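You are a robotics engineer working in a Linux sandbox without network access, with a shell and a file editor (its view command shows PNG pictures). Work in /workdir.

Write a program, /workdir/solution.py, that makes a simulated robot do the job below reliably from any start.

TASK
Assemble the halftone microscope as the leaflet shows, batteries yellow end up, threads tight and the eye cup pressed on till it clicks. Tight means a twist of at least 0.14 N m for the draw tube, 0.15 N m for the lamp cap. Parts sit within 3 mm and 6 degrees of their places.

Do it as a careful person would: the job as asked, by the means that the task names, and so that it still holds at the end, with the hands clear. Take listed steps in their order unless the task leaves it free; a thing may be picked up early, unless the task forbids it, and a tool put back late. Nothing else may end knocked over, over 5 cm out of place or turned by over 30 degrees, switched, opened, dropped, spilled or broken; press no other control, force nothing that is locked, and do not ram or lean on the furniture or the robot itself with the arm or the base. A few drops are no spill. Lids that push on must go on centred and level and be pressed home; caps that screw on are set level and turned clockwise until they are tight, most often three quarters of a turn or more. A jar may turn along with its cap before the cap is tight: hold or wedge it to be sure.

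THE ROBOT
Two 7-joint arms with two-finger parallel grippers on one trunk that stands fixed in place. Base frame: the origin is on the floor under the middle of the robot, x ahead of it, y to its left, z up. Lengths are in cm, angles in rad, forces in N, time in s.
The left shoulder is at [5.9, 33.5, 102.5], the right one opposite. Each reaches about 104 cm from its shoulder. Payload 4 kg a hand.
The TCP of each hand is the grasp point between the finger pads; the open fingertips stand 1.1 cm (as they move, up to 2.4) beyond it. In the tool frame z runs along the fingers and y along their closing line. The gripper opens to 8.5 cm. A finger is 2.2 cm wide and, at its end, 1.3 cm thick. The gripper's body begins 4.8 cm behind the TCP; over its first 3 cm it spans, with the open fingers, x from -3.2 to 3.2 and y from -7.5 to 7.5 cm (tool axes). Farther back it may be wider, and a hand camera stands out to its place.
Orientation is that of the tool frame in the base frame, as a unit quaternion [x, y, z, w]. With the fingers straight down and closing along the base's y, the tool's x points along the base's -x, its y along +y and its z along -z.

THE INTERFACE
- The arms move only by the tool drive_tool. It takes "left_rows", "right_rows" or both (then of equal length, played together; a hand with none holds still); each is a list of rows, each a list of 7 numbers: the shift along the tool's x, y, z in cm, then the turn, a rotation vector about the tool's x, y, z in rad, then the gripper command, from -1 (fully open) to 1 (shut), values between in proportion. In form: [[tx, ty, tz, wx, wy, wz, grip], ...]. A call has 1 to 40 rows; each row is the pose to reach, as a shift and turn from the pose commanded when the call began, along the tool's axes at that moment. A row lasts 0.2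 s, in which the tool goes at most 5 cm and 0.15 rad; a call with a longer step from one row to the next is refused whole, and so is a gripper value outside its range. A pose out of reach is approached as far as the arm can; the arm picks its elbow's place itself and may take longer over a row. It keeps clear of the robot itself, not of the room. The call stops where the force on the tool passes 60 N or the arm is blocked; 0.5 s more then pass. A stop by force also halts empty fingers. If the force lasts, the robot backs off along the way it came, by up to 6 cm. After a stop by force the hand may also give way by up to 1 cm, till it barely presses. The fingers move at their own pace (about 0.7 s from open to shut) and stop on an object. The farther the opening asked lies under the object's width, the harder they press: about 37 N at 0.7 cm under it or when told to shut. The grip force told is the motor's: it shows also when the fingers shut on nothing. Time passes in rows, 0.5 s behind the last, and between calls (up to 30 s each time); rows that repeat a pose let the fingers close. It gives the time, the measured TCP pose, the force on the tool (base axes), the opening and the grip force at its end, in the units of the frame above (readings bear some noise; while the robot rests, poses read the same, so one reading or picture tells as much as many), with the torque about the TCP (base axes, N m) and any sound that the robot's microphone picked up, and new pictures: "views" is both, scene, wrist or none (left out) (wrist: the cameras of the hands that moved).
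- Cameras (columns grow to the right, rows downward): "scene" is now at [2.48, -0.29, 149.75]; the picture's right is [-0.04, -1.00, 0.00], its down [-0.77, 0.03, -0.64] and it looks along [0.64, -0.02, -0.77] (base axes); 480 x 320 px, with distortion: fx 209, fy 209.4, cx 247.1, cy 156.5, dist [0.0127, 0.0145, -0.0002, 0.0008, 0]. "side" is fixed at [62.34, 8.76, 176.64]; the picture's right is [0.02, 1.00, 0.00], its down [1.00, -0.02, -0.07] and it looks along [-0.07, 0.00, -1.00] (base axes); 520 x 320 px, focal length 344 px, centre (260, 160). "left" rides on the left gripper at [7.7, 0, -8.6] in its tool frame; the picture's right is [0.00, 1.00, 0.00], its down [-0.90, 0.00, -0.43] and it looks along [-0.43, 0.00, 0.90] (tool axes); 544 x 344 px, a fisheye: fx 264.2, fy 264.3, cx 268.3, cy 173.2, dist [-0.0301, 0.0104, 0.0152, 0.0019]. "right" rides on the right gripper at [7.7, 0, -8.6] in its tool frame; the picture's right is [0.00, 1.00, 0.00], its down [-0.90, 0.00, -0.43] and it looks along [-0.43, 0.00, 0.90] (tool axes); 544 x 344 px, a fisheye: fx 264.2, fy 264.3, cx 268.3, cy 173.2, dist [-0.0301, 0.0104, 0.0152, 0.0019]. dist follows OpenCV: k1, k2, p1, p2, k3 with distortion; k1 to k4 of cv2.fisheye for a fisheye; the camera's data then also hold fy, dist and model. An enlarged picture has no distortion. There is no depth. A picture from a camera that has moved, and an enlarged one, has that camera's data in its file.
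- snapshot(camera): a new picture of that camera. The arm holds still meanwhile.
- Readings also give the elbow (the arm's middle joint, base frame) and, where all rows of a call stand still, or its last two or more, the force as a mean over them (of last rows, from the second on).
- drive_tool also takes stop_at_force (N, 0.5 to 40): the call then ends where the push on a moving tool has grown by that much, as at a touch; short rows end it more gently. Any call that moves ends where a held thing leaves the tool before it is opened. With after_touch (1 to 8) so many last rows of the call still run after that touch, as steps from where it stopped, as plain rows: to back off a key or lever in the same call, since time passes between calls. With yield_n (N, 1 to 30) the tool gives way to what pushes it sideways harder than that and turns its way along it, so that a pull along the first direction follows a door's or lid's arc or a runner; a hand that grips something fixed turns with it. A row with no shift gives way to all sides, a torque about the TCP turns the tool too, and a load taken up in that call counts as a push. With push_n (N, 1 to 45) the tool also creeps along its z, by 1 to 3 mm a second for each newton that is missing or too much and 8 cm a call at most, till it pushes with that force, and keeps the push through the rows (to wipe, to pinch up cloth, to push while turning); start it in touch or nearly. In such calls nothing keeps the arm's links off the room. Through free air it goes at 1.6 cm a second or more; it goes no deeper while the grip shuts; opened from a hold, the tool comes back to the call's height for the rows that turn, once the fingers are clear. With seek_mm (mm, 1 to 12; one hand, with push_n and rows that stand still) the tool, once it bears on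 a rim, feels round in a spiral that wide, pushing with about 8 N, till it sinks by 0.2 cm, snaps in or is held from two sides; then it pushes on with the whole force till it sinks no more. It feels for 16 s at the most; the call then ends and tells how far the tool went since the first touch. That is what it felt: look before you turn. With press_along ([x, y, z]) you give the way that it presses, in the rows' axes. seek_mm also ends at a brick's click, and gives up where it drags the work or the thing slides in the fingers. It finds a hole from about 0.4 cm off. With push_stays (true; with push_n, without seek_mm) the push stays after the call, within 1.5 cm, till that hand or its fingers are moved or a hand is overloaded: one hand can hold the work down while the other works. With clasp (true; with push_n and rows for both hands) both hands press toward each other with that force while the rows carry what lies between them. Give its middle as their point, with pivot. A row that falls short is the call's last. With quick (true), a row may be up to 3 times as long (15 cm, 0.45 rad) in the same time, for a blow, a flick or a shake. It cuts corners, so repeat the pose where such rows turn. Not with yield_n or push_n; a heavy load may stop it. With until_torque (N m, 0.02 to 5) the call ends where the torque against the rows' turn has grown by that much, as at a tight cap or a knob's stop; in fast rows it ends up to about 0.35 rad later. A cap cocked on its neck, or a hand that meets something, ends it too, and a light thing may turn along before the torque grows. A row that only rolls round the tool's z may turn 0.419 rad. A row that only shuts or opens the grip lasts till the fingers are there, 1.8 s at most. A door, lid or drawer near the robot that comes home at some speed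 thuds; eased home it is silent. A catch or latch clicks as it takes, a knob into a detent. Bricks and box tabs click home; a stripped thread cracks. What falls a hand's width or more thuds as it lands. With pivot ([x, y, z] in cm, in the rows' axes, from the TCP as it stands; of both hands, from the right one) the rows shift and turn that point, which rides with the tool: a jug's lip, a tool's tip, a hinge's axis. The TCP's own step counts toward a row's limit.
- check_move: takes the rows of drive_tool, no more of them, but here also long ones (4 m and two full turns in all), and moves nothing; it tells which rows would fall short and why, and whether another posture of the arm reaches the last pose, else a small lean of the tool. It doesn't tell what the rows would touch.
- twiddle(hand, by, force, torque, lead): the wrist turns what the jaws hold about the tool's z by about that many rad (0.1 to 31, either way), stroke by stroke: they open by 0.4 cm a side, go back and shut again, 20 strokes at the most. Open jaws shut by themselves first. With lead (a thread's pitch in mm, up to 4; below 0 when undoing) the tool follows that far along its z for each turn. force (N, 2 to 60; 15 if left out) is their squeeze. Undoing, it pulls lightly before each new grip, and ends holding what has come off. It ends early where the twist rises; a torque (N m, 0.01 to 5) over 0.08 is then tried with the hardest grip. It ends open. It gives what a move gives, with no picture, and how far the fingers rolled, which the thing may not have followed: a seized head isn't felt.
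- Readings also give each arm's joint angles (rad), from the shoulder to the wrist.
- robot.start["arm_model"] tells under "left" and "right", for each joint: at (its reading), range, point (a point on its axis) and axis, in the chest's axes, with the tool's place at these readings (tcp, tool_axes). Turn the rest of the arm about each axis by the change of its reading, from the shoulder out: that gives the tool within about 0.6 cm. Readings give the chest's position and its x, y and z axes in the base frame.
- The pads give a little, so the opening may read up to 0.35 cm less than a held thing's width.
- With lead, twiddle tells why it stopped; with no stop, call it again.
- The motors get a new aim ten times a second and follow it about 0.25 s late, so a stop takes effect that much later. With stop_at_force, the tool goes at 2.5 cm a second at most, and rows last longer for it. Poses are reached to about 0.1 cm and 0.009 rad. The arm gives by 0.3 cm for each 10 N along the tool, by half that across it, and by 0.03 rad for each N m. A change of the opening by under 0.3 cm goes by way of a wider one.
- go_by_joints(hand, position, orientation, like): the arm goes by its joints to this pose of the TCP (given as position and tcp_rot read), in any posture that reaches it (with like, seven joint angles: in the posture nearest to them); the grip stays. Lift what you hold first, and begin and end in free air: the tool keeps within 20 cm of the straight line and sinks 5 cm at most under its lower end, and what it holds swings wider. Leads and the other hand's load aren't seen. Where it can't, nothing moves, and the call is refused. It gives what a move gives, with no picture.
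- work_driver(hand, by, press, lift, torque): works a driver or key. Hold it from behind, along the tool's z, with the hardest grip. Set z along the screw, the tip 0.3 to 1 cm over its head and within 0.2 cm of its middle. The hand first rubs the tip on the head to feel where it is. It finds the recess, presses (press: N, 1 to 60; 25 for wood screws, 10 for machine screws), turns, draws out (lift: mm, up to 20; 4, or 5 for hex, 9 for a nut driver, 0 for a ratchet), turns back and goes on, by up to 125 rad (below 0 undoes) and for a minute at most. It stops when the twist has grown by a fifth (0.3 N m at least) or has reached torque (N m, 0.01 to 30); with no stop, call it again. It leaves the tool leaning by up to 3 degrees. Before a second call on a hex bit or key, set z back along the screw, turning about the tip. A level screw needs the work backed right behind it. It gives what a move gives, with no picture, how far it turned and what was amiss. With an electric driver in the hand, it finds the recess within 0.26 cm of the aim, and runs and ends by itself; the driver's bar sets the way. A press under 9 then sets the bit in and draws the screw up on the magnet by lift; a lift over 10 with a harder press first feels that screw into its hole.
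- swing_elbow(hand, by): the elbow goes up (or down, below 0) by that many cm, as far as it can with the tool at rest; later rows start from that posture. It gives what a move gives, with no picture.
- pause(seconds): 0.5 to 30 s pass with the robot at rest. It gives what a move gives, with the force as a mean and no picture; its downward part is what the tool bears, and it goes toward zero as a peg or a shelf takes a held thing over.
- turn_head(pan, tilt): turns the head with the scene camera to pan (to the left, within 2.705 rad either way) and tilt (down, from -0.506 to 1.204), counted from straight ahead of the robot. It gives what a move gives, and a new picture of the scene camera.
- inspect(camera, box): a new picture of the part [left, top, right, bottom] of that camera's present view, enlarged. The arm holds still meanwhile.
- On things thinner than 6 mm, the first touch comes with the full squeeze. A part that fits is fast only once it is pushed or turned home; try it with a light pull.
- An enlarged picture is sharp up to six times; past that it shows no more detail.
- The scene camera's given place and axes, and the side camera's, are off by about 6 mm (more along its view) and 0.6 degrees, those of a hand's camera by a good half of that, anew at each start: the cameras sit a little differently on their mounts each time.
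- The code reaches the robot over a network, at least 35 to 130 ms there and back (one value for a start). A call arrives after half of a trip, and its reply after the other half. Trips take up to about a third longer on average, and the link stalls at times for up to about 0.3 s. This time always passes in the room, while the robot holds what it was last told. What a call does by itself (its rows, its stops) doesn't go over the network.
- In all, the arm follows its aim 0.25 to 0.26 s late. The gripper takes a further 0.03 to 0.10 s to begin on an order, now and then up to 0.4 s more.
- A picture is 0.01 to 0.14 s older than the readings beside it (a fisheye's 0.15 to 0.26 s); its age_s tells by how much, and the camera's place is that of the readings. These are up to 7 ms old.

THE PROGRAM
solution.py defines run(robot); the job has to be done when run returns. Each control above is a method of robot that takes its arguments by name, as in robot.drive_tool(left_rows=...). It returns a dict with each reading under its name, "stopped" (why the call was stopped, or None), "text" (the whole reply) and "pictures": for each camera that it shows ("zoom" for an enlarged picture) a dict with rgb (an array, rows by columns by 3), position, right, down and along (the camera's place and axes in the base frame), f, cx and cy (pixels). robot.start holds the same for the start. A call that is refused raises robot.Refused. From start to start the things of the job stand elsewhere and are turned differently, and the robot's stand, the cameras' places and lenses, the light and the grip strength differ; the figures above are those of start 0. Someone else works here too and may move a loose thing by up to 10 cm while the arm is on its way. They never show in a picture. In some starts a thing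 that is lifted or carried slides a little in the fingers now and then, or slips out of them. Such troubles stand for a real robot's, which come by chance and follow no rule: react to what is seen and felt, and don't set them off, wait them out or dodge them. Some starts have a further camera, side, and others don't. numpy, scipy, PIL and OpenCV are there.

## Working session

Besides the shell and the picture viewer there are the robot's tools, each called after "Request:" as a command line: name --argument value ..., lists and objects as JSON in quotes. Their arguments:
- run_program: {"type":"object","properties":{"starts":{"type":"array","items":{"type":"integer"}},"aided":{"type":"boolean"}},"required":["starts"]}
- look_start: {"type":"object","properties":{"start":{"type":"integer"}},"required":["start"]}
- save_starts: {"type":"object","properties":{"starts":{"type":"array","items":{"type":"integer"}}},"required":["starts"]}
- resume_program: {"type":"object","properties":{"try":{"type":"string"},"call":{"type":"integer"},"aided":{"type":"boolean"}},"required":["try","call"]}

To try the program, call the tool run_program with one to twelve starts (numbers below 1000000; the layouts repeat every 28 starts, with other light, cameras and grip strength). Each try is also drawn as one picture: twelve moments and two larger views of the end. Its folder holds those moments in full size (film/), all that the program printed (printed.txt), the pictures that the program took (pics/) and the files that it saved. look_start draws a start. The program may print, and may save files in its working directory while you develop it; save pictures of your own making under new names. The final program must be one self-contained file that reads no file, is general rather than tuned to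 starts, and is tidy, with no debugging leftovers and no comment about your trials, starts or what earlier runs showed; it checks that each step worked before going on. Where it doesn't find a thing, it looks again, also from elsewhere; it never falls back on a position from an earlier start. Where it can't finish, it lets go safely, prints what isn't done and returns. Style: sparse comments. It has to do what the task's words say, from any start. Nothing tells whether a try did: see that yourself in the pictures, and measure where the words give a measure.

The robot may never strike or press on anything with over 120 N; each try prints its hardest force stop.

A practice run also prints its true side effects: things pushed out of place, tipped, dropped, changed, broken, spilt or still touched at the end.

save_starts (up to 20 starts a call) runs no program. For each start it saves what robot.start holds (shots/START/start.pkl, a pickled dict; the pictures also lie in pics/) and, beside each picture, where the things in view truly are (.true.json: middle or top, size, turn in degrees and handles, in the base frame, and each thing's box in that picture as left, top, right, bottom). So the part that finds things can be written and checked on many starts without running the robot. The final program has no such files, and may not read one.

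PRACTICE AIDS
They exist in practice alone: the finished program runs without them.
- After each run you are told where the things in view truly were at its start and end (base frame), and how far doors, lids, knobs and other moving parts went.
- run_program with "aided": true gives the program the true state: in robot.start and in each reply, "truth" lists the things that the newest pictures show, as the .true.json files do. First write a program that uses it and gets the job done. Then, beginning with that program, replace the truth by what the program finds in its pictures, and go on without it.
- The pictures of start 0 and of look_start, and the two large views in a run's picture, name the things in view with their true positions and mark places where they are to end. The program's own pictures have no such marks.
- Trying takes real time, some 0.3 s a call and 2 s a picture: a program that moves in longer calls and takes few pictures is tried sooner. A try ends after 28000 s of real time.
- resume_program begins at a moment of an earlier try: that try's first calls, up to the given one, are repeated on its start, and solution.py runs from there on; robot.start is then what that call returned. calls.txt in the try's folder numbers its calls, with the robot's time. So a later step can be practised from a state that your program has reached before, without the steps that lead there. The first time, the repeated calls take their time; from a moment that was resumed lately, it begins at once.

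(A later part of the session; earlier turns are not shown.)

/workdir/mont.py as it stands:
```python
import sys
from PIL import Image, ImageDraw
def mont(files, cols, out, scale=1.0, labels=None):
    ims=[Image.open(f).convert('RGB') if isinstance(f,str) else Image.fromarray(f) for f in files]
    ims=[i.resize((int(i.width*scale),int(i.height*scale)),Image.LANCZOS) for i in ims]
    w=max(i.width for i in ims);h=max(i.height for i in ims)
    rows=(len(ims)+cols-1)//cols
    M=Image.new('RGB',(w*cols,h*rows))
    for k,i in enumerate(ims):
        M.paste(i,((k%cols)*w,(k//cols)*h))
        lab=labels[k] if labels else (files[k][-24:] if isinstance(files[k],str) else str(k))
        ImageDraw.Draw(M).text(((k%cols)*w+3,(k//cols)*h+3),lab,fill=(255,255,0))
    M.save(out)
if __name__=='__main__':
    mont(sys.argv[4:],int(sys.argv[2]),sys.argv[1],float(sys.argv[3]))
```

```bash
cd /workdir; cut -c1-170 runs/010*/printed.txt | grep -v '!' | head -32; tail -2 runs/010*/calls.txt
```

```text
[-0.763, 0.213, -0.543, 1.604, 0.11, 1.353, 2.534] [-0.468, 0.367, -0.775, 1.471, 0.258, 1.41, 2.409]
[ 0.164  0.145 -0.098 -0.    -0.     0.004  0.005 -0.012 -0.112] [-0.281 -0.738 -0.854  1.05  -0.169 -0.205  0.447  0.216  0.179 -0.764  0.796 -0.353 -0.278  0.105  0.178
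 -0.374]
stand [ 58.397 -43.744  78.187] [ 62.904 -38.386  80.195] 7.001906976126109 [0.649 0.571] [ 0.177  0.039 -0.22 ] [-0.003 -0.001  0.002]
objective lens score 0.803331732749939 [ 48.769 -18.408  74.589] [ 0.011 -0.     1.   ] [0.749] true [ 48.8 -18.4  74.7] 2.0168917179107666
shut t 52.5 [ 48.98 -18.24  77.29] yaw 0.048 [-0.    0.01] F [0.5, 0.7, 9.1] T [0.13, -0.02, 0.02] w 2.36 30.7 
held objective lens [ 0.192 -0.158  2.703] [-0.001 -0.    -1.   ] -> [ 0.08  -0.     2.731] [ 0.007 -0.008 -1.   ] [0.649]
err [ 0.03  -0.026 -0.027]
down t 70.0 [ 58.38 -43.83  84.9 ] yaw -2.274 [ 0.016 -0.001] F [1.0, -0.6, -1.1] T [0.02, 0.02, 0.0] w 2.36 31.0 
   bottom [ 0.038  0.019 -0.016]
down t 71.2 [ 58.38 -43.86  84.71] yaw -2.277 [ 0.016 -0.001] F [-0.6, -0.7, 1.0] T [-0.03, -0.01, 0.05] w 2.36 30.0 
   bottom [ 0.039 -0.011 -0.206]
down t 72.3 [ 58.36 -43.84  84.71] yaw -2.274 [ 0.016 -0.001] F [0.5, -1.2, -0.5] T [0.0, -0.04, -0.01] w 2.36 30.8 ["stopped in row 2 (right hand): the force on the tool
   bottom [ 0.018  0.009 -0.206]
open t 73.2 [ 58.39 -43.82  84.71] yaw -2.274 [0.015 0.   ] F [-0.3, -0.7, 0.3] T [0.0, -0.02, -0.04] w 3.65 0.0 
[{'name': 'objective lens', 'centre': [58.4, -43.7, 78.3], 'size': [2.4, 2.4, 1.4], 'yaw': -153.0, 'tilt': 0, 'foot_top_z': [77.6, 79.0]}]
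spacer ring score 0.6666134595870972 [ 57.594 -22.968  74.584] [-0.019  0.015  1.   ] [0.532] true [ 57.6 -22.9  74.7] 2.2027792930603027
shut t 91.7 [ 57.59 -22.89  77.03] yaw -0.096 [-0.015 -0.019] F [1.4, -0.3, -1.2] T [0.04, -0.01, -0.01] w 2.32 30.8 
held spacer ring [ 0.039 -0.046  2.446] [-0.  0. -1.] -> [-0.019  0.019  2.347] [-0.012 -0.022 -1.   ] [0.675]
err [ 0.037 -0.001 -0.013]
down t 106.0 [ 58.39 -43.8   84.65] yaw -2.266 [0.003 0.026] F [0.3, -0.6, -0.3] T [-0.02, -0.01, -0.02] w 2.32 31.1 
   bottom [-0.065 -0.075  0.117]
down t 107.2 [ 58.45 -43.71  84.31] yaw -2.268 [0.002 0.023] F [0.8, 0.2, 0.7] T [0.0, -0.05, -0.02] w 2.32 30.9 
   bottom [ 0.001  0.013 -0.223]
down t 108.4 [ 58.47 -43.72  84.03] yaw -2.268 [0.002 0.023] F [1.0, 0.2, 0.8] T [-0.03, 0.0, -0.02] w 2.32 30.4 
   bottom [ 0.021  0.003 -0.503]
open t 109.4 [ 58.43 -43.71  83.98] yaw -2.268 [0.002 0.023] F [0.0, -0.4, -0.3] T [-0.03, 0.03, 0.01] w 3.64 0.0 
[{'name': 'spacer ring', 'centre': [58.4, -43.8, 79.7], 'size': [2.4, 2.4, 1.4], 'yaw': 154.0, 'tilt': 0, 'foot_top_z': [79.0, 80.4]}]
scale ring score 0.8226107358932495 [54.527  6.168 75.471] [ 0.01 -0.    1.  ] [0.794] true [54.6  6.8 75.6] 2.0090436935424805
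shut t 128.4 [54.55  6.14 77.83] yaw 0.387 [-0.003  0.006] F [-0.6, 0.0, 0.2] T [0.01, 0.01, -0.01] w 2.38 31.2 
held scale ring [-0.004  0.036  2.359] [-0.003 -0.005 -1.   ] -> [-0.082  0.005  2.356] [ 0.012  0.005 -1.   ] [0.832]
err [ 0.032 -0.008  0.087]
113 172.6 s drive_tool
114 174.8 s drive_tool
```

```bash
cd /workdir && ls -la . src dev runs && cat src/00_head.py src/10_shapes.py src/20_view.py
```

```text
.:
total 76
drwxr-xr-x  9 agent agent  4096 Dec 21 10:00 .
drwxr-xr-x 22 root  root   4096 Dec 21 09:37 ..
drwxr-xr-x  2 agent agent  4096 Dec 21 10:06 dev
-rw-r--r--  1 agent agent   779 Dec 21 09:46 mont.py
drwxr-xr-x  2 agent agent  4096 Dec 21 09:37 pics
drwxr-xr-x 10 agent agent  4096 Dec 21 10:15 runs
drwxr-xr-x 27 agent agent  4096 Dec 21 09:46 shots
-rw-r--r--  1 agent agent 29336 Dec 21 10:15 solution.py
drwxr-xr-x  2 agent agent  4096 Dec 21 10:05 src
drwxr-xr-x  3 agent agent  4096 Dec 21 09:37 start0
-rw-r--r--  1 agent agent   636 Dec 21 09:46 tr.py
drwxr-xr-x  2 agent agent  4096 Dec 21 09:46 v

dev:
total 44
drwxr-xr-x 2 agent agent 4096 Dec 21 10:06 .
drwxr-xr-x 9 agent agent 4096 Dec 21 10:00 ..
-rw-r--r-- 1 agent agent 1259 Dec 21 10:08 dbg.py
-rw-r--r-- 1 agent agent  922 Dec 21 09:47 e1.py
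-rw-r--r-- 1 agent agent 2092 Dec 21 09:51 e2.py
-rw-r--r-- 1 agent agent 1269 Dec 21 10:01 e3.py
-rw-r--r-- 1 agent agent 3915 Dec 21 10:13 env.py
-rw-r--r-- 1 agent agent 2763 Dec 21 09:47 lib0.py
-rw-r--r-- 1 agent agent 2751 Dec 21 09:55 meas.py
-rw-r--r-- 1 agent agent 4462 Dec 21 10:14 x1.py

runs:
total 40
drwxr-xr-x 10 agent agent 4096 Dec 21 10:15 .
drwxr-xr-x  9 agent agent 4096 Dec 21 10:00 ..
drwxr-xr-x  4 agent agent 4096 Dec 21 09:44 002_start0
drwxr-xr-x  4 agent agent 4096 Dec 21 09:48 004_start0
drwxr-xr-x  4 agent agent 4096 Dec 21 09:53 005_start0
drwxr-xr-x  4 agent agent 4096 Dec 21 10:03 006_start0
drwxr-xr-x  4 agent agent 4096 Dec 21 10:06 007_start4
drwxr-xr-x  4 agent agent 4096 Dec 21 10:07 008_start4
drwxr-xr-x  4 agent agent 4096 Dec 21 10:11 009_start4
drwxr-xr-x  4 agent agent 4096 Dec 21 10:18 010_start4

src:
total 44
drwxr-xr-x 2 agent agent 4096 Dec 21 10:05 .
drwxr-xr-x 9 agent agent 4096 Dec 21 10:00 ..
-rw-r--r-- 1 agent agent 1790 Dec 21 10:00 00_head.py
-rw-r--r-- 1 agent agent 5015 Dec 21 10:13 10_shapes.py
-rw-r--r-- 1 agent agent 6054 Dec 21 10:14 20_view.py
-rw-r--r-- 1 agent agent 4514 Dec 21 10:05 25_match.py
-rw-r--r-- 1 agent agent 6242 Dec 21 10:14 30_hand.py
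"""Assembles the halftone microscope. Lengths in cm, angles in rad, forces in N."""
from dataclasses import dataclass, field
from itertools import product

import cv2
import numpy as np
from scipy import ndimage
from scipy.optimize import least_squares
from scipy.spatial.transform import Rotation

UP = np.array([0.0, 0.0, 1.0])


class Trouble(Exception):
    """A step went wrong in a way that another try may mend."""


def unit(v):
    return v / np.linalg.norm(v, axis=-1, keepdims=True)


def turn(rotvec):
    return Rotation.from_rotvec(rotvec).as_matrix()


def rotvec(matrix):
    return Rotation.from_matrix(matrix).as_rotvec()


def heading(angle):
    return np.stack([np.cos(angle), np.sin(angle), np.zeros_like(angle)], axis=-1)


def angle_between(a, b):
    return float(np.arctan2(np.linalg.norm(np.cross(a, b)), a @ b))


def swing(a, b):
    """The shortest rotation that takes direction a to direction b."""
    hinge = np.cross(a, b)
    if np.linalg.norm(hinge) < 1e-9:
        hinge = np.cross(a, [0.6, 0.8, 0.0])
    return turn(unit(hinge) * angle_between(a, b))


@dataclass
class Pose:
    p: np.ndarray
    R: np.ndarray = field(default_factory=lambda: np.eye(3))

    @property
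    def axis(self):
        return self.R[:, 2]

    def __mul__(self, other):
        return Pose(self.p + self.R @ other.p, self.R @ other.R)

    def inverse(self):
        return Pose(-self.R.T @ self.p, self.R.T)

    def to_base(self, points):
        return points @ self.R.T + self.p

    def to_own(self, points):
        return (points - self.p) @ self.R

    def shifted(self, by):
        return Pose(self.p + by, self.R)

    def toward(self, other, share):
        return Pose(self.p + share * (other.p - self.p), self.R @ turn(share * rotvec(self.R.T @ other.R)))


# ---------------------------------------------------------------- shapes

class Lathed:
    """A solid of revolution about z. Corners are (radius, height, paint of the face that follows)."""

    GRID = 50

    def __init__(self, *corners):
        self.outline = np.array([c[:2] for c in corners], float)
        self.paints = [c[2] if len(c) > 2 else None for c in corners]
        self.radius, self.height = self.outline.max(axis=0)
        self.outline[:, 1] -= self.height / 2
        self.size = float(np.hypot(2 * self.radius, self.height))
        cells = self.cells(self.outline[:, 0], self.outline[:, 1])
        solid = np.zeros(cells.max(axis=0)[::-1] + 3, np.uint8)
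        cv2.fillPoly(solid, [cells], 1)
        self.solid = cv2.erode(solid, np.ones((3, 3), np.uint8)) > 0

    def cells(self, r, z):
        return np.rint(np.stack([r, z + self.height / 2 + 0.04], axis=-1) * self.GRID).astype(np.int32)

    def faces(self):
        return zip(self.outline, np.roll(self.outline, -1, axis=0), self.paints)

    def seen(self, points, eye):
        steps = np.r_[0.04:0.6:0.06, 0.6:self.size:0.18]
        ray = points[:, None] + steps[:, None] * unit(eye - points)[:, None]
        cells = np.clip(self.cells(np.hypot(ray[..., 0], ray[..., 1]), ray[..., 2]),
                        0, np.array(self.solid.shape[::-1]) - 1)
        return ~self.solid[cells[..., 1], cells[..., 0]].any(axis=1)

    def edges(self, eye, step):
        """Points and tangents of the edges that show from the eye."""
        points, tangents = [], []
        for (r, z), (r2, z2), _ in self.faces():
            if r > 0:
                out = heading(np.linspace(0, 2 * np.pi, int(2 * np.pi * r / step) + 1, endpoint=False))
                points.append(r * out + z * UP)
                tangents.append(out[:, [1, 0, 2]] * [-1, 1, 0])
            if r == r2 and z2 > z + 0.25 and np.hypot(*eye[:2]) > r + 1:
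                along = np.arange(z + step / 2, z2, step)[:, None] * UP
                for side in (-1, 1):
                    limb = np.arctan2(eye[1], eye[0]) + side * np.arccos(r / np.hypot(*eye[:2]))
                    points.append(r * heading(limb) + along)
                    tangents.append(np.tile(UP, (len(along), 1)))
        points, tangents = np.concatenate(points), np.concatenate(tangents)
        keep = self.seen(points, eye)
        return points[keep], tangents[keep]

    def patches(self, eye, step):
        """Points that show from the eye, by paint."""
        found = {}
        for a, b, paint in self.faces():
            if paint:
                count = int(np.linalg.norm(b - a) / step) + 1
                for r, z in a + (np.arange(count)[:, None] + 0.5) / count * (b - a):
                    out = heading(np.linspace(0, 2 * np.pi, int(2 * np.pi * r / step) + 1, endpoint=False))
                    points, normals = r * out + z * UP, (b - a)[1] * out - (b - a)[0] * UP
                    found.setdefault(paint, []).append(points[(unit(normals) * unit(eye - points)).sum(1) > 0.35])
        found = {paint: np.concatenate(points) for paint, points in found.items()}
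        return {paint: points[self.seen(points, eye)] for paint, points in found.items()}


def ring(paint):
    return Lathed((0.8, 0.1), (0.9, 0, paint), (1.1, 0), (1.2, 0.1, paint), (1.2, 1.3), (1.1, 1.4, paint),
                  (0.9, 1.4), (0.8, 1.3))


SHAPES = {
    "objective lens": ring("gold"),
    "spacer ring": ring("white"),
    "scale ring": ring("red"),
    "draw tube": Lathed((1.7, 0, "black"), (1.95, 0), (2.05, 0.1, "black"), (2.05, 1.05, "black"), (2.05, 2.2),
                        (1.97, 2.28, "black"), (1.54, 2.28), (1.54, 4.7), (1.44, 4.8), (1.28, 4.8), (1.18, 4.7),
                        (1.18, 1.1), (1.7, 1.1)),
    "eyepiece": Lathed((0, 0), (1.05, 0), (1.15, 0.1), (1.15, 1.8), (1.35, 1.8), (1.45, 1.9, "black"), (1.45, 3.9),
                       (1.35, 4.0, "black"), (0.7, 4.0, "blue"), (0, 4.0)),
    "eye cup": Lathed((1.5, 0.1), (1.6, 0, "blue"), (1.77, 0), (1.87, 0.1, "blue"), (1.87, 0.7), (1.77, 0.8),
                      (1.87, 0.9), (1.87, 1.2), (1.97, 1.3, "blue"), (1.97, 1.9), (1.87, 2.0, "blue"), (1.71, 2.0),
                      (1.61, 1.9, "blue"), (1.61, 1.2, "blue"), (1.06, 1.2), (0.96, 1.1), (0.96, 0.8, "blue"),
                      (1.5, 0.8, "blue")),
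    "battery": Lathed((0, 0), (0.65, 0), (0.71, 0.06, "green"), (0.71, 3.58, "yellow"), (0.71, 4.82), (0.65, 4.88),
                      (0.26, 4.88), (0.26, 5.0), (0, 5.0)),
    "lamp cap": Lathed((1.2, 0, "black"), (1.42, 0), (1.5, 0.08, "black"), (1.5, 0.98, "black"), (1.52, 1.95),
                       (1.41, 2.05, "black"), (0, 2.05), (0, 1.0, "black"), (1.2, 1.0)),
}
BARREL = Lathed((1.232, 0), (2.0, 0), (2.0, 2.5), (1.9, 2.6), (1.8, 2.6, "black"), (1.8, 5.5), (1.71, 5.6),
                (1.6, 5.6), (1.6, 6.5), (1.5, 6.6), (1.332, 6.6), (1.232, 6.5))
LAMP_TUBE = Lathed((0.752, 0), (1.1, 0), (1.1, 9.8), (1.12, 10.5), (1.015, 10.6), (0.852, 10.6), (0.752, 10.5))


# ---------------------------------------------------------------- pictures

CAMERA = Pose(np.array([7.66, 0.0, -8.605]), turn([0, -0.4435, 0]) @ turn(UP * np.pi / 2))


@dataclass
class Lens:
    """What has been learnt about a hand camera: errors of its mount and its told place, and the table's colour."""
    mount: Pose = field(default_factory=lambda: Pose(np.zeros(3)))
    offset: np.ndarray = field(default_factory=lambda: np.zeros(3))
    table_colour: np.ndarray = None


class View:
    """An enlarged picture, which is a plain pinhole view."""

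    def __init__(self, picture, lens):
        self.rgb, self.lens = picture["rgb"], lens
        axes = np.array([picture["right"], picture["down"], picture["along"]], float).T
        self.told = Pose(np.array(picture["position"], float), Rotation.from_matrix(axes).as_matrix())
        self.f, self.centre = picture["f"], np.array([picture["cx"], picture["cy"]]) - 0.5
        self.level = self.rgb.astype(np.float32) + 10
        self.log = np.log(self.level)

    @property
    def camera(self):
        return self.told.shifted(-self.lens.offset) * self.lens.mount

    @property
    def tool(self):
        return self.told.shifted(-self.lens.offset) * CAMERA.inverse()

    def project(self, points):
        local = self.camera.to_own(points)
        return self.f * local[..., :2] / np.maximum(local[..., 2:], 0.1) + self.centre

    def inside(self, pixels, margin=2):
        return ((pixels > margin) & (pixels < np.array(self.rgb.shape[1::-1]) - 1 - margin)).all(axis=-1)

    def scale(self, point):
        return self.f / self.camera.to_own(point)[2]

    def outline(self, shape, pose, step):
        """The shape's edges here: points in the base frame, their pixels and the normals there."""
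        points, tangents = shape.edges(pose.to_own(self.camera.p), step)
        points, ahead = pose.to_base(points), pose.to_base(points + 1e-3 * tangents)
        pixels = self.project(points)
        return points, pixels, unit(self.project(ahead) - pixels + 1e-12)[:, ::-1] * [1, -1]

    def nearest_edges(self, pixels, normals, reach):
        """How far along each normal the picture has an edge, and how clear that edge is."""
        blur = max(0.8, reach / 5)
        image = cv2.GaussianBlur(self.level, (0, 0), blur)
        offsets = np.linspace(-1.2 * reach, 1.2 * reach, 25)
        line = pixels[:, None] + offsets[:, None] * normals[:, None]

        def slope(step):
            ahead, behind = (sample(image, line + s * step[:, None]) for s in (blur, -blur))
            return np.linalg.norm(ahead - behind, axis=-1)

        across = slope(normals)
        middle = across[:, 1:-1]
        peaks = (middle >= across[:, 2:]) & (middle > across[:, :-2])
        clear = np.maximum(across - slope(normals[:, ::-1] * [1, -1]), 0) / (sample(image, line).mean(axis=-1) + 10)
        clear = clear[:, 1:-1]
        clear = peaks * clear ** 2 / (clear ** 2 + 0.07 ** 2)
        best = np.argmax(clear * np.exp(-(offsets[1:-1] / reach) ** 2), axis=1)
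        rows = np.arange(len(best))
        a, b, c = (across[rows, best + k] for k in range(3))
        found = offsets[best + 1] + (offsets[1] - offsets[0]) * 0.5 * (a - c) / np.minimum(a - 2 * b + c, -1e-6)
        return np.clip(found, -2 * reach, 2 * reach), clear[rows, best] * self.inside(pixels)


def sample(image, pixels):
    pixels = pixels.astype(np.float32)
    return cv2.remap(image, pixels[..., 0], pixels[..., 1], cv2.INTER_LINEAR, borderMode=cv2.BORDER_REPLICATE)


FREE = np.array([1, 1, 1, 0.3, 0.3, 0.3])
LEVEL = np.array([1, 1, 1, 1e-5, 1e-5, 0.3])
SLIDING = np.array([1, 1, 1e-3, 1e-5, 1e-5, 0.3])


def edge_equations(view, shape, pose, reach):
    """Weighted linear equations, in cm, for a shift and turn of the pose and of the camera's mount."""
    scale = view.scale(pose.p)
    points, pixels, normals = view.outline(shape, pose, shape.size / 40)
    found, clear = view.nearest_edges(pixels, normals, max(reach * scale, 2.0))
    local = view.camera.to_own(points)
    slope = np.c_[normals, -(normals * local[:, :2]).sum(axis=1) / local[:, 2]] * view.f / local[:, 2:] / scale
    in_base = slope @ view.camera.R.T
    terms = np.c_[in_base, np.cross(points - pose.p, in_base), -slope, -np.cross(local, slope)]
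    return terms, found / scale, clear, view.inside(pixels)


def refine(views, things, slack=FREE, reaches=(0.25, 0.2, 0.14, 0.1, 0.07, 0.05, 0.05), learn_mount=False):
    """Draws each (shape, pose) onto the pictures' edges; gives the poses and the share of edges met."""
    shapes, poses = zip(*things)
    mount_slack = np.repeat([0.3, 0.006], 3) if learn_mount else np.full(6, 1e-7)
    stiffness = np.diag(np.r_[np.tile(slack, len(things)), mount_slack] ** -2.0)
    moved = np.zeros(len(stiffness))
    for reach in reaches:
        rows, met = [], np.zeros((len(things), 2))
        for view, k in product(views, range(len(things))):
            terms, found, clear, inside = edge_equations(view, shapes[k], poses[k], reach)
            row = np.zeros((len(found), len(moved) + 2))
            row[:, 6 * k:6 * k + 6], row[:, -8:] = terms[:, :6], np.c_[terms[:, 6:], found, clear]
            rows.append(row)
            met[k] += clear @ np.exp(-(found / max(0.04, 1 / view.scale(poses[k].p))) ** 2), inside.sum()
        rows = np.concatenate(rows)
        terms, found, clear = rows[:, :-2], rows[:, -2], rows[:, -1]
        step = np.zeros(len(moved))
        for _ in range(4):
            weight = clear / (1 + ((found - terms @ step) / (0.3 * reach)) ** 2) / 0.1 ** 2
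            step = np.linalg.solve(terms.T @ (terms * weight[:, None]) + stiffness,
                                   terms.T @ (weight * found) - stiffness @ moved)
        moved += step
        step = step.reshape(-1, 6)
        poses = [Pose(pose.p + s[:3], turn(s[3:]) @ pose.R) for pose, s in zip(poses, step)]
        if learn_mount:
            views[0].lens.mount = views[0].lens.mount * Pose(step[-1, :3], turn(step[-1, 3:]))
    return poses, met[:, 0] / np.maximum(met[:, 1], 1)
```

```bash
cd /workdir && cat src/25_match.py src/30_hand.py dev/dbg.py dev/x1.py dev/env.py
```

```text
def ramp(x, zero, one):
    return np.clip((x - zero) / (one - zero), 0, 1)


def paint_maps(log, table_colour):
    """How well each pixel fits each paint, judged against the colour of the table cloth."""
    tone = log - table_colour
    red, blue = tone[..., 0] - tone[..., 1], tone[..., 2] - tone[..., 1]
    return {}


class Evidence:
    """A small copy of a view round a point: edge directions and paints, to be matched with templates."""

    def __init__(self, view, point, span, density):
        self.view, self.zoom = view, density / view.scale(point)
        self.side = int(2 * span * density) | 1
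        self.corner = view.project(point) - (self.side // 2) / self.zoom
        grid = self.corner + np.dstack(np.mgrid[:self.side, :self.side][::-1]) / self.zoom
        log = sample(cv2.GaussianBlur(view.log, (0, 0), max(0.6, 0.5 / self.zoom)), grid)
        inside = view.inside(grid)
        dx, dy = (cv2.Sobel(log, cv2.CV_32F, *order, scale=1 / 8) for order in ((1, 0), (0, 1)))
        xx, yy, xy = ((a * b).sum(axis=2) for a, b in ((dx, dx), (dy, dy), (dx, dy)))
        edges = np.dstack([xx - yy, 2 * xy]) * (inside / (xx + yy + 0.04 ** 2))[..., None]
        self.edges = cv2.GaussianBlur(edges.astype(np.float32), (0, 0), 0.6)
        self.paints = {paint: (fit * inside).astype(np.float32)
                       for paint, fit in paint_maps(log, view.lens.table_colour).items()}
        self.step, self.density = 1.5 / density, density

    def match(self, image, offsets, values):
        half = int(np.abs(offsets).max()) + 2
        kernel = np.zeros((2 * half + 1, 2 * half + 1), np.float32)
        cells = np.rint(offsets).astype(int) + half
        np.add.at(kernel, (cells[:, 1], cells[:, 0]), values)
        return cv2.filter2D(image, -1, kernel, borderType=cv2.BORDER_CONSTANT)

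    def scores(self, shape, pose):
        """The match of the shape, turned as in the pose, with its middle at each pixel."""
        middle = self.view.project(pose.p)
        _, pixels, normals = self.view.outline(shape, pose, self.step)
        offsets, (nx, ny) = (pixels - middle) * self.zoom, normals.T
        total = (self.match(self.edges[..., 0], offsets, nx * nx - ny * ny)
                 + self.match(self.edges[..., 1], offsets, 2 * nx * ny)) / len(pixels)
        patches = shape.patches(pose.to_own(self.view.camera.p), 2 * self.step) if self.paints else {}
        weights = {paint: np.sqrt(len(points)) for paint, points in patches.items() if len(points)}
        for paint, weight in weights.items():
            offsets = (self.view.project(pose.to_base(patches[paint])) - middle) * self.zoom
            total += self.match(self.paints[paint], offsets, 0.5 / weight / sum(weights.values()))
        return total

    def pixels(self, points):
        return ((self.view.project(points) - self.corner) * self.zoom).astype(np.float32)


def directions(step, tilts=(0, np.pi)):
    """Axes spread evenly over a band of tilts from upright."""
    axes = []
    for tilt in np.linspace(*tilts, int(round((tilts[1] - tilts[0]) / step)) + 1):
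        around = np.linspace(0, 2 * np.pi, int(2 * np.pi * np.sin(tilt) / step) + 1, endpoint=False)
        axes += list(np.sin(tilt) * heading(around) + np.cos(tilt) * UP)
    return axes


def depth_below(shape, axis):
    """How far the lowest point lies under the middle."""
    return float((shape.outline[:, 0] * np.hypot(*axis[:2]) - shape.outline[:, 1] * axis[2]).max())


def search(views, shape, near, reach, axes, floors):
    """The best (score, pose) for each axis, with the middle near a place and the lowest point on one of the floors."""
    density = 44 / shape.size
    evidence = [Evidence(view, near, reach + shape.size / 2 + 1, density) for view in views]
    steps = np.arange(-reach, reach + 1e-6, 0.8 / density)
    grid = np.stack(np.meshgrid(near[0] + steps, near[1] + steps, floors), axis=-1).reshape(len(steps), -1, 3)
    found, pixels = [], {}
    for axis in axes:
        lift = round(depth_below(shape, axis), 2)
        if lift not in pixels:
            pixels[lift] = [e.pixels(grid + lift * UP) for e in evidence]
        pose = Pose(np.r_[near[:2], np.median(floors) + lift], swing(UP, axis))
        total = sum(sample(e.scores(shape, pose), at) for e, at in zip(evidence, pixels[lift])) / len(views)
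        best = np.unravel_index(np.argmax(total), total.shape)
        found.append((float(total[best]), Pose(grid[best] + lift * UP, pose.R)))
    return sorted(found, key=lambda hit: -hit[0])


# ---------------------------------------------------------------- hands

DOWN = np.diag([-1.0, 1.0, -1.0])
FULL_OPENING = 8.5
EASY_POSTURE = [-0.3, 0.4, -0.8, 1.45, 0.3, 1.45, 2.2]
FISHEYE_F, FISHEYE_CENTRE = 264.0, np.array([270.0, 172.0])


def tool_axes(yaw, lean=np.zeros(3)):
    """Fingers down and turned by yaw about the vertical, then leant by a level rotation vector."""
    return turn(lean) @ turn(yaw * UP) @ DOWN


def fingertip(opening):
    """How far the fingertips stand beyond the TCP."""
    return -3.27 + np.sqrt(5.7 ** 2 - (opening / 2 - 0.6) ** 2)


class Hand:
    def __init__(self, robot, side, readings):
        self.robot, self.side, self.readings = robot, side, readings
        self.sign = 1 if side == "left" else -1
        self.lens, self.offsets = Lens(), []
        self.grip = 1.0 if self.read("finger_force") > 5 else 1 - 2 * min(self.opening / FULL_OPENING, 1)
        joints = np.array(robot.start["arm_model"][side]["point"])
        self.shoulder = joints[1] + readings["chest position"]

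    def read(self, name):
        return self.readings[f"{self.side}_{name}"]

    @property
    def pose(self):
        return Pose(np.array(self.read("position"), float), Rotation.from_quat(self.read("tcp_rot")).as_matrix())

    @property
    def opening(self):
        return self.read("width")

    def call(self, control, **arguments):
        reply = getattr(self.robot, control)(**arguments)
        self.readings.update({key: value for key, value in reply.items() if key != "pictures"})
        return reply

    def bearing(self, point):
        return float(np.arctan2(point[1] - self.shoulder[1], point[0] - self.shoulder[0]))

    def yaw_and_lean(self, pose):
        """The yaw is given within the range that this wrist can turn through."""
        lean = swing(-UP, pose.axis)
        level = lean.T @ pose.R @ DOWN
        stop = self.bearing(pose.p) - self.sign * 0.45
        yaw = np.arctan2(level[1, 0], level[0, 0])
        return stop + self.sign * (self.sign * (yaw - stop) % (2 * np.pi)), rotvec(lean)

    def unwind(self, position):
        """Goes by the joints into the posture that the work is planned for."""
        axes = tool_axes(self.bearing(position) + self.sign * 0.5)
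        self.call("go_by_joints", hand=self.side, position=[float(x) for x in position], like=EASY_POSTURE,
                  orientation=Rotation.from_matrix(axes).as_quat().tolist())

    def between(self, start, goal, stride, twist):
        (yaw0, lean0), (yaw1, lean1) = self.yaw_and_lean(start), self.yaw_and_lean(goal)
        rotation = abs(yaw1 - yaw0) + np.linalg.norm(lean1 - lean0)
        count = int(max(np.linalg.norm(goal.p - start.p) / stride, rotation / twist)) + 1
        return [Pose(start.p + s * (goal.p - start.p), tool_axes(yaw0 + s * (yaw1 - yaw0), lean0 + s * (lean1 - lean0)))
                for s in np.arange(1, count + 1) / count]

    def trace(self, goals, stride, twist):
        poses = [self.pose]
        for goal in goals:
            poses += self.between(poses[-1], goal, stride, twist)
        return poses[1:]

    def rows(self, poses):
        back = self.pose.inverse()
        return [[*map(float, step.p), *map(float, rotvec(step.R)), self.grip] for step in (back * p for p in poses)]

    def drive(self, rows, **options):
        return self.call("drive_tool", **{f"{self.side}_rows": rows}, **options)

    def can_reach(self, *goals):
        rows = self.rows(self.trace(goals, 100, 0.8))
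        try:
            return "every row is in reach" in self.robot.check_move(**{f"{self.side}_rows": rows})["text"]
        except self.robot.Refused:
            return False

    def move(self, *goals, stride=3.5, twist=0.13):
        """Goes through the poses in free air."""
        poses = self.trace(goals, stride, twist)
        while poses:
            count = next((k for k, pose in enumerate(poses[:40]) if np.linalg.norm(rotvec(self.pose.R.T @ pose.R)) > 2.8), 40)
            reply = self.drive(self.rows(poses[:count]))
            last, poses = poses[:count][-1], poses[count:]
            if reply["stopped"] or np.linalg.norm(self.pose.p - last.p) > 1.5:
                raise Trouble(f"the {self.side} hand did not get where it was sent: {reply['stopped']}")

    def shift(self, by, stride=1.0, **options):
        """A straight move from the commanded pose; tells whether it was stopped."""
        count = int(np.linalg.norm(by) / stride) + 1
        step = self.pose.R.T @ by / count
        return self.drive([[*map(float, k * step), 0, 0, 0, self.grip] for k in range(1, count + 1)], **options)["stopped"]

    def settle(self, goal, tolerance=0.04):
        """Works off the arm's small level error. The arm only answers to a step of some size, so each one has a hop."""
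        for _ in range(6):
            pose = self.pose
            if np.hypot(*(goal.p - pose.p)[:2]) < tolerance and np.linalg.norm(rotvec(pose.R.T @ goal.R)) < 0.008:
                return
            self.drive(self.rows([goal.shifted(0.3 * UP), goal]))

    def set_opening(self, opening):
        self.grip = float(1 - 2 * np.clip(opening / FULL_OPENING, 0, 1))
        self.drive([[0, 0, 0, 0, 0, 0, self.grip]])

    def picture(self, point, span):
        """An enlarged view of a ball of that radius round the point."""
        local = (self.pose * CAMERA).to_own(point)
        off_axis = np.arctan2(np.hypot(*local[:2]), local[2])
        middle = FISHEYE_CENTRE + FISHEYE_F * off_axis * unit(local[:2] + 1e-9)
        half = max(45.0, FISHEYE_F * np.arctan(span / np.linalg.norm(local)))
        box = np.clip(np.r_[middle - half, middle + half], 0, [544, 344, 544, 344])
        reply = self.robot.inspect(camera=self.side, box=[int(b) for b in box])
        view = View(reply["pictures"]["zoom"], self.lens)
        self.offsets.append((view.told * CAMERA.inverse()).p - self.pose.p)
        self.lens.offset = np.mean(self.offsets, axis=0)
        return view


def looking_at(point, yaw, pitch, distance):
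    """The tool pose whose camera looks at the point, at that pitch from straight down."""
    axes = tool_axes(yaw, (pitch - 0.443) * heading(yaw - np.pi / 2))
    return Pose(point - axes @ (distance * CAMERA.axis + CAMERA.p), axes)


import pickle, time
np.set_printoptions(precision=3, suppress=True, linewidth=170)
def st(h,tag=''):
    r=h.readings; yaw,lean=h.yaw_and_lean(h.pose)
    ex=[l for l in r['text'].split('\n') if not l.startswith(('left_','right_','time_s','chest','head','left joints','right joints'))]
    print(tag,'t',r['time_s'],h.pose.p,'yaw %.3f'%yaw,lean[:2],'F',h.read('ft_force'),'T',h.read('torque'),'w',h.opening,h.read('finger_force'),ex or '')
def tru(r,name): return [t for t in r['truth'] if name in t['name']]
SHOTS=[]
def keep(tag,views,things):
    for v in views:
        im=(255*(v.rgb/255.)**0.7).astype(np.uint8)
        for sh,po in things:
            _,px,_=v.outline(sh,po,0.08)
            q=np.rint(px[v.inside(px)]).astype(int); im[q[:,1],q[:,0]]=(0,255,0)
        SHOTS.append(tag); cv2.imwrite('fit_%02d_%s.jpg'%(len(SHOTS),tag.replace(' ','_')),im[...,::-1])
_call=Hand.call
def _logged(self,control,**a):
    r=_call(self,control,**a)
    ex=[l for l in r['text'].split('\n') if not l.startswith(('left_','right_','time_s','chest','head','left joints','right joints'))]
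    if ex: print('   !',r['time_s'],self.side,control,[e[:230] for e in ex],r.get(self.side+'_joint angles') if 'reach' in r['text'] else '')
    return r
Hand.call=_logged
def calib_true(h,T):
    s=T['microscope stand'][0]; c=np.array(s['centre']); d=heading(np.radians(s['yaw']))
    things=[(BARREL,Pose(np.r_[(c-2.8*d)[:2],78.3])),(LAMP_TUBE,Pose(np.r_[(c+4.2*d)[:2],80.3]))]
    P=np.r_[(c+0.7*d)[:2],82.5]; vs=[]
    for yaw,pitch,dist in ((0,0.8,25),(0,0.45,24),(-1.5,0.45,24),(-2.8,0.4,24)):
        h.move(looking_at(P,h.bearing(P)-0.2+yaw,pitch,dist)); h.shift(np.zeros(3)); vs.append(h.picture(P,6.5))
    px=[]
    for v in vs:
        for sh,po in things:
            e=Evidence(v,po.p,8,14); sc=e.scores(sh,po); m=e.side//2; sc=sc[m-12:m+13,m-12:m+13]
            k=np.unravel_index(sc.argmax(),sc.shape); px.append(v.project(po.p)+(np.array(k[::-1])-12)/e.zoom)
    def f(x):
        h.lens.mount=Pose(x[:3],turn(x[3:6]))
        return np.r_[np.concatenate([(v.project(po.p+x[6:9])-px[2*i+j])/2 for i,v in enumerate(vs) for j,(sh,po) in enumerate(things)]),x[:3]/0.3,x[3:6]/0.006,x[6:]/0.3]
    x=least_squares(f,np.zeros(9),loss='soft_l1').x; print(x,f(x))
    po,q=refine(vs,[(sh,p.shifted(x[6:9])) for sh,p in things],LEVEL,learn_mount=True)
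    print('stand',po[0].p,po[1].p,np.linalg.norm((po[0].p-po[1].p)[:2]),q,h.lens.mount.p,rotvec(h.lens.mount.R))
    keep('stand',vs,[(BARREL,po[0]),(LAMP_TUBE,po[1])])
    return po
def locate_true(h,name,c):
    sh=SHAPES[name]; vs=[]; c=np.array(c)
    for yaw in (0,-1.0):
        h.move(looking_at(c,h.bearing(c)-0.2+yaw,0.6,29)); h.shift(np.zeros(3)); vs.append(h.picture(c,4))
    t=time.time()
    hits=search(vs,sh,c,1.0,directions(0.17,(0,0.7)),np.arange(73.7,75.2,0.15))
    po,q=refine(vs,[(sh,hits[0][1])]); print(name,'score',hits[0][0],po[0].p,po[0].axis,q,'true',c,time.time()-t)
    keep(name,vs,[(sh,po[0])])
    return po[0]
HOLD={'objective lens':0.7,'spacer ring':0.7,'scale ring':0.7,'draw tube':2.0,'eyepiece':1.8,'eye cup':0.8,'battery':1.8,'lamp cap':1.05}
def take(h,name,po,yaw=-0.3):
    sh=SHAPES[name]; w=3.08 if name=='draw tube' else 2*sh.radius
    R=tool_axes(h.bearing(po.p)+yaw,rotvec(swing(UP,po.axis)))
    g=Pose(po.p+po.axis*(sh.height/2-HOLD[name]+fingertip(w)),R)
    h.grip=1-2*(w+1.5)/8.5
    h.move(Pose(np.r_[g.p[:2]+4*po.axis[:2],85],R),g.shifted(4*po.axis)); h.move(g,stride=1); h.settle(g,0.1)
    h.set_opening(0); st(h,'shut')
    held=h.pose.inverse()*po
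    h.shift(3*UP); h.move(Pose(np.r_[h.pose.p[:2]-[0,0],85],h.pose.R),Pose(np.r_[h.pose.p[:2]-[4,0],95],h.pose.R))
    return held
def in_hand(h,name,held):
    sh=SHAPES[name]; v=h.picture((h.pose*held).p,3.2)
    po,q=refine([v],[(sh,v.tool*held)]); new=v.tool.inverse()*po[0]
    print('held',name,held.p,held.axis,'->',new.p,new.axis,q); keep('held '+name,[v],[(sh,po[0])])
    return new
def above(held,target,yaw):
    R=tool_axes(yaw); R=swing(R@held.axis,UP)@R
    return Pose(target-R@held.p,R)
def run(robot):
    rd=dict(robot.start); L=Hand(robot,'left',rd); h=Hand(robot,'right',rd)
    T={}
    for t in robot.start['truth']: T.setdefault(t['name'],[]).append(t)
    h.lens.table_colour=np.zeros(3)
    L.unwind(np.array([42,45,106.])); h.unwind(np.array([48,-30,106.])); print(rd['left_joint angles'],rd['right_joint angles'])
    bar,lamp=calib_true(h,T); top=bar.p+3.3*UP
    for name in ('objective lens','spacer ring','scale ring','draw tube'):
        sh=SHAPES[name]
        po=locate_true(h,name,T[name][0]['centre']); held=take(h,name,po)
        d=lamp.p-bar.p; yaw=-((-np.arctan2(d[1],d[0])-0.3)%np.pi+0.3)
        if name=='draw tube': yaw=h.bearing(top)-0.1
        h.move(above(held,top+(sh.height/2+8)*UP,yaw)); h.shift(np.zeros(3))
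        held=in_hand(h,name,held)
        g=above(held,top+(sh.height/2+0.4)*UP,yaw); h.move(g,stride=1.5); h.settle(g); print('err',h.pose.p-g.p)
        if name=='draw tube': break
        for k in range(3):
            s=h.shift(-0.33*UP,0.15,stop_at_force=3); st(h,'down'); print('   bottom',(h.pose*held).p-sh.height/2*UP-top)
            if s: break
        h.set_opening(3.6); st(h,'open'); h.shift(8*UP,3)
        h.picture(top,3); print(tru(robot.snapshot(camera='right'),name))
    s=h.shift(-1.5*UP,0.15,stop_at_force=4); st(h,'down'); print('   bottom',(h.pose*held).p-sh.height/2*UP-top)
    print('STATE',repr(h.lens.mount.p.tolist()),repr(rotvec(h.lens.mount.R).tolist()),h.lens.offset.tolist(),bar.p.tolist(),lamp.p.tolist(),held.p.tolist(),held.axis.tolist())
    pickle.dump(dict(mount=(h.lens.mount.p,h.lens.mount.R),bar=bar.p,lamp=lamp.p,held=(held.p,held.R)),open('state.pkl','wb'))
import glob,pickle,sys,time
sys.path[:0]=['/workdir']
from mont import mont
for _f in sorted(glob.glob('/workdir/src/*.py')): exec(compile(open(_f).read(),_f,'exec'))
np.set_printoptions(precision=3, suppress=True, linewidth=160)
def draw(v,things,zoom=1,gamma=0.7,step=0.08,crop=None):
    im=(255*(v.rgb/255.)**gamma).astype(np.uint8)
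    im=cv2.resize(im,None,fx=zoom,fy=zoom,interpolation=cv2.INTER_CUBIC)
    for sh,po in things:
        _,px,_=v.outline(sh,po,step)
        for u in px[v.inside(px)]:
            q=np.rint((u+0.5)*zoom-0.5).astype(int); im[q[1],q[0]]=(0,255,0) 
    if crop:
        c=np.rint(v.project(things[0][1].p)*zoom).astype(int); im=np.pad(im,((crop,crop),(crop,crop),(0,0)))
        c=np.clip(c,0,np.array(im.shape[1::-1])-2*crop); im=im[c[1]:c[1]+2*crop,c[0]:c[0]+2*crop]
    return np.ascontiguousarray(im)
def fit_outline(sets,shape,iters=5,reach=0.08):
    """sets: (view, pose); prints where each corner's circle is found"""
    for j,(r,z) in enumerate(shape.outline):
        if r==0: continue
        x=np.array([r,z])
        for it in range(iters):
            A=[];B=[];W=[]
            for v,po in sets:
                out=heading(np.linspace(0,6.283,120,endpoint=False)); keep=shape.seen(r*out+z*UP,po.to_own(v.camera.p)); out=out[keep]
                if not len(out): continue
                P=x[0]*out+x[1]*UP; pr=lambda Q:v.project(po.to_base(Q)); px=pr(P)
                n=unit(pr(P+1e-3*np.cross(UP,out))-px)[:,::-1]*[1,-1]; sc=v.scale(po.p)
                f,c=v.nearest_edges(px,n,reach*sc*(1 if it<2 else 0.6))
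                A.append(np.c_[((pr(P+1e-3*out)-px)*n).sum(1),((pr(P+1e-3*UP)-px)*n).sum(1)]*1e3/sc);B.append(f/sc);W.append(c)
            if not A: break
            A=np.concatenate(A);B=np.concatenate(B);W=np.concatenate(W); w=W/(1+(B/0.025)**2)
            x=x+np.linalg.solve(A.T@(A*w[:,None])+0.5*np.eye(2),A.T@(w*B))
        else: print('  %.3f %.3f -> %.3f %.3f  n %d met %.2f'%(r,z+shape.height/2,x[0],x[1]+shape.height/2,len(W),(W*np.exp(-(B/0.02)**2)).mean()))
import json
def loadv(path,lens):
    d=json.load(open(path.replace('.png','.json'))); d['rgb']=cv2.imread(path)[...,::-1].copy(); return View(d,lens)
def bundle(views,things,free_f=False,rounds=6):
    """poses, mount and every corner free"""
    lens=views[0].lens; n=len(things); f0=[v.f for v in views]
    outl=[sh.outline.copy() for sh,_ in things]; sizes=[o.size for o in outl]
    x=np.r_[lens.mount.p,rotvec(lens.mount.R),0,np.concatenate([p.p for _,p in things]),np.concatenate([o.ravel() for o in outl])]; x0=x.copy()
    def un(x):
        lens.mount=Pose(x[:3],turn(x[3:6]))
        for v,f in zip(views,f0): v.f=f*(1+x[6])
        return x[7:7+3*n].reshape(n,3),[o.reshape(-1,2) for o in np.split(x[7+3*n:],np.cumsum(sizes)[:-1])]
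    out0=heading(np.linspace(0,6.283,60,endpoint=False))
    for it in range(rounds):
        P,O=un(x); obs=[]
        for v in views:
            for k,(sh,_) in enumerate(things):
                J=[];U=[]
                for j,(r,z) in enumerate(sh.outline):
                    o=out0[sh.seen(r*out0+z*UP,v.camera.p-P[k])]
                    if r>0: J+=[j]*len(o); U.append(o)
                J=np.array(J);U=np.concatenate(U); X=P[k]+O[k][J,:1]*U+O[k][J,1:]*UP; px=v.project(X); sc=v.scale(P[k])
                nn=unit(v.project(X+1e-3*np.cross(UP,U))-px)[:,::-1]*[1,-1]
                f,c=v.nearest_edges(px,nn,max(2,0.05*sc)); obs.append((v,k,J,U,px+f[:,None]*nn,nn,np.sqrt(c)))
        def res(x):
            P,O=un(x)
            return np.r_[np.concatenate([((v.project(P[k]+O[k][J,:1]*U+O[k][J,1:]*UP)-u)*nn).sum(1)*w for v,k,J,U,u,nn,w in obs]),(x-x0)[7+3*n:]/0.05,x[6]*(10 if free_f else 1e6),x[:3]/0.3]
        x=least_squares(res,x,loss='cauchy',f_scale=0.7,x_scale='jac',max_nfev=12).x; r=res(x)
    P,O=un(x); print('mount',x[:3],x[3:6]*1000,'f',x[6],'med',np.median(abs(r[r!=0]))); print(P)
    return P,O
```

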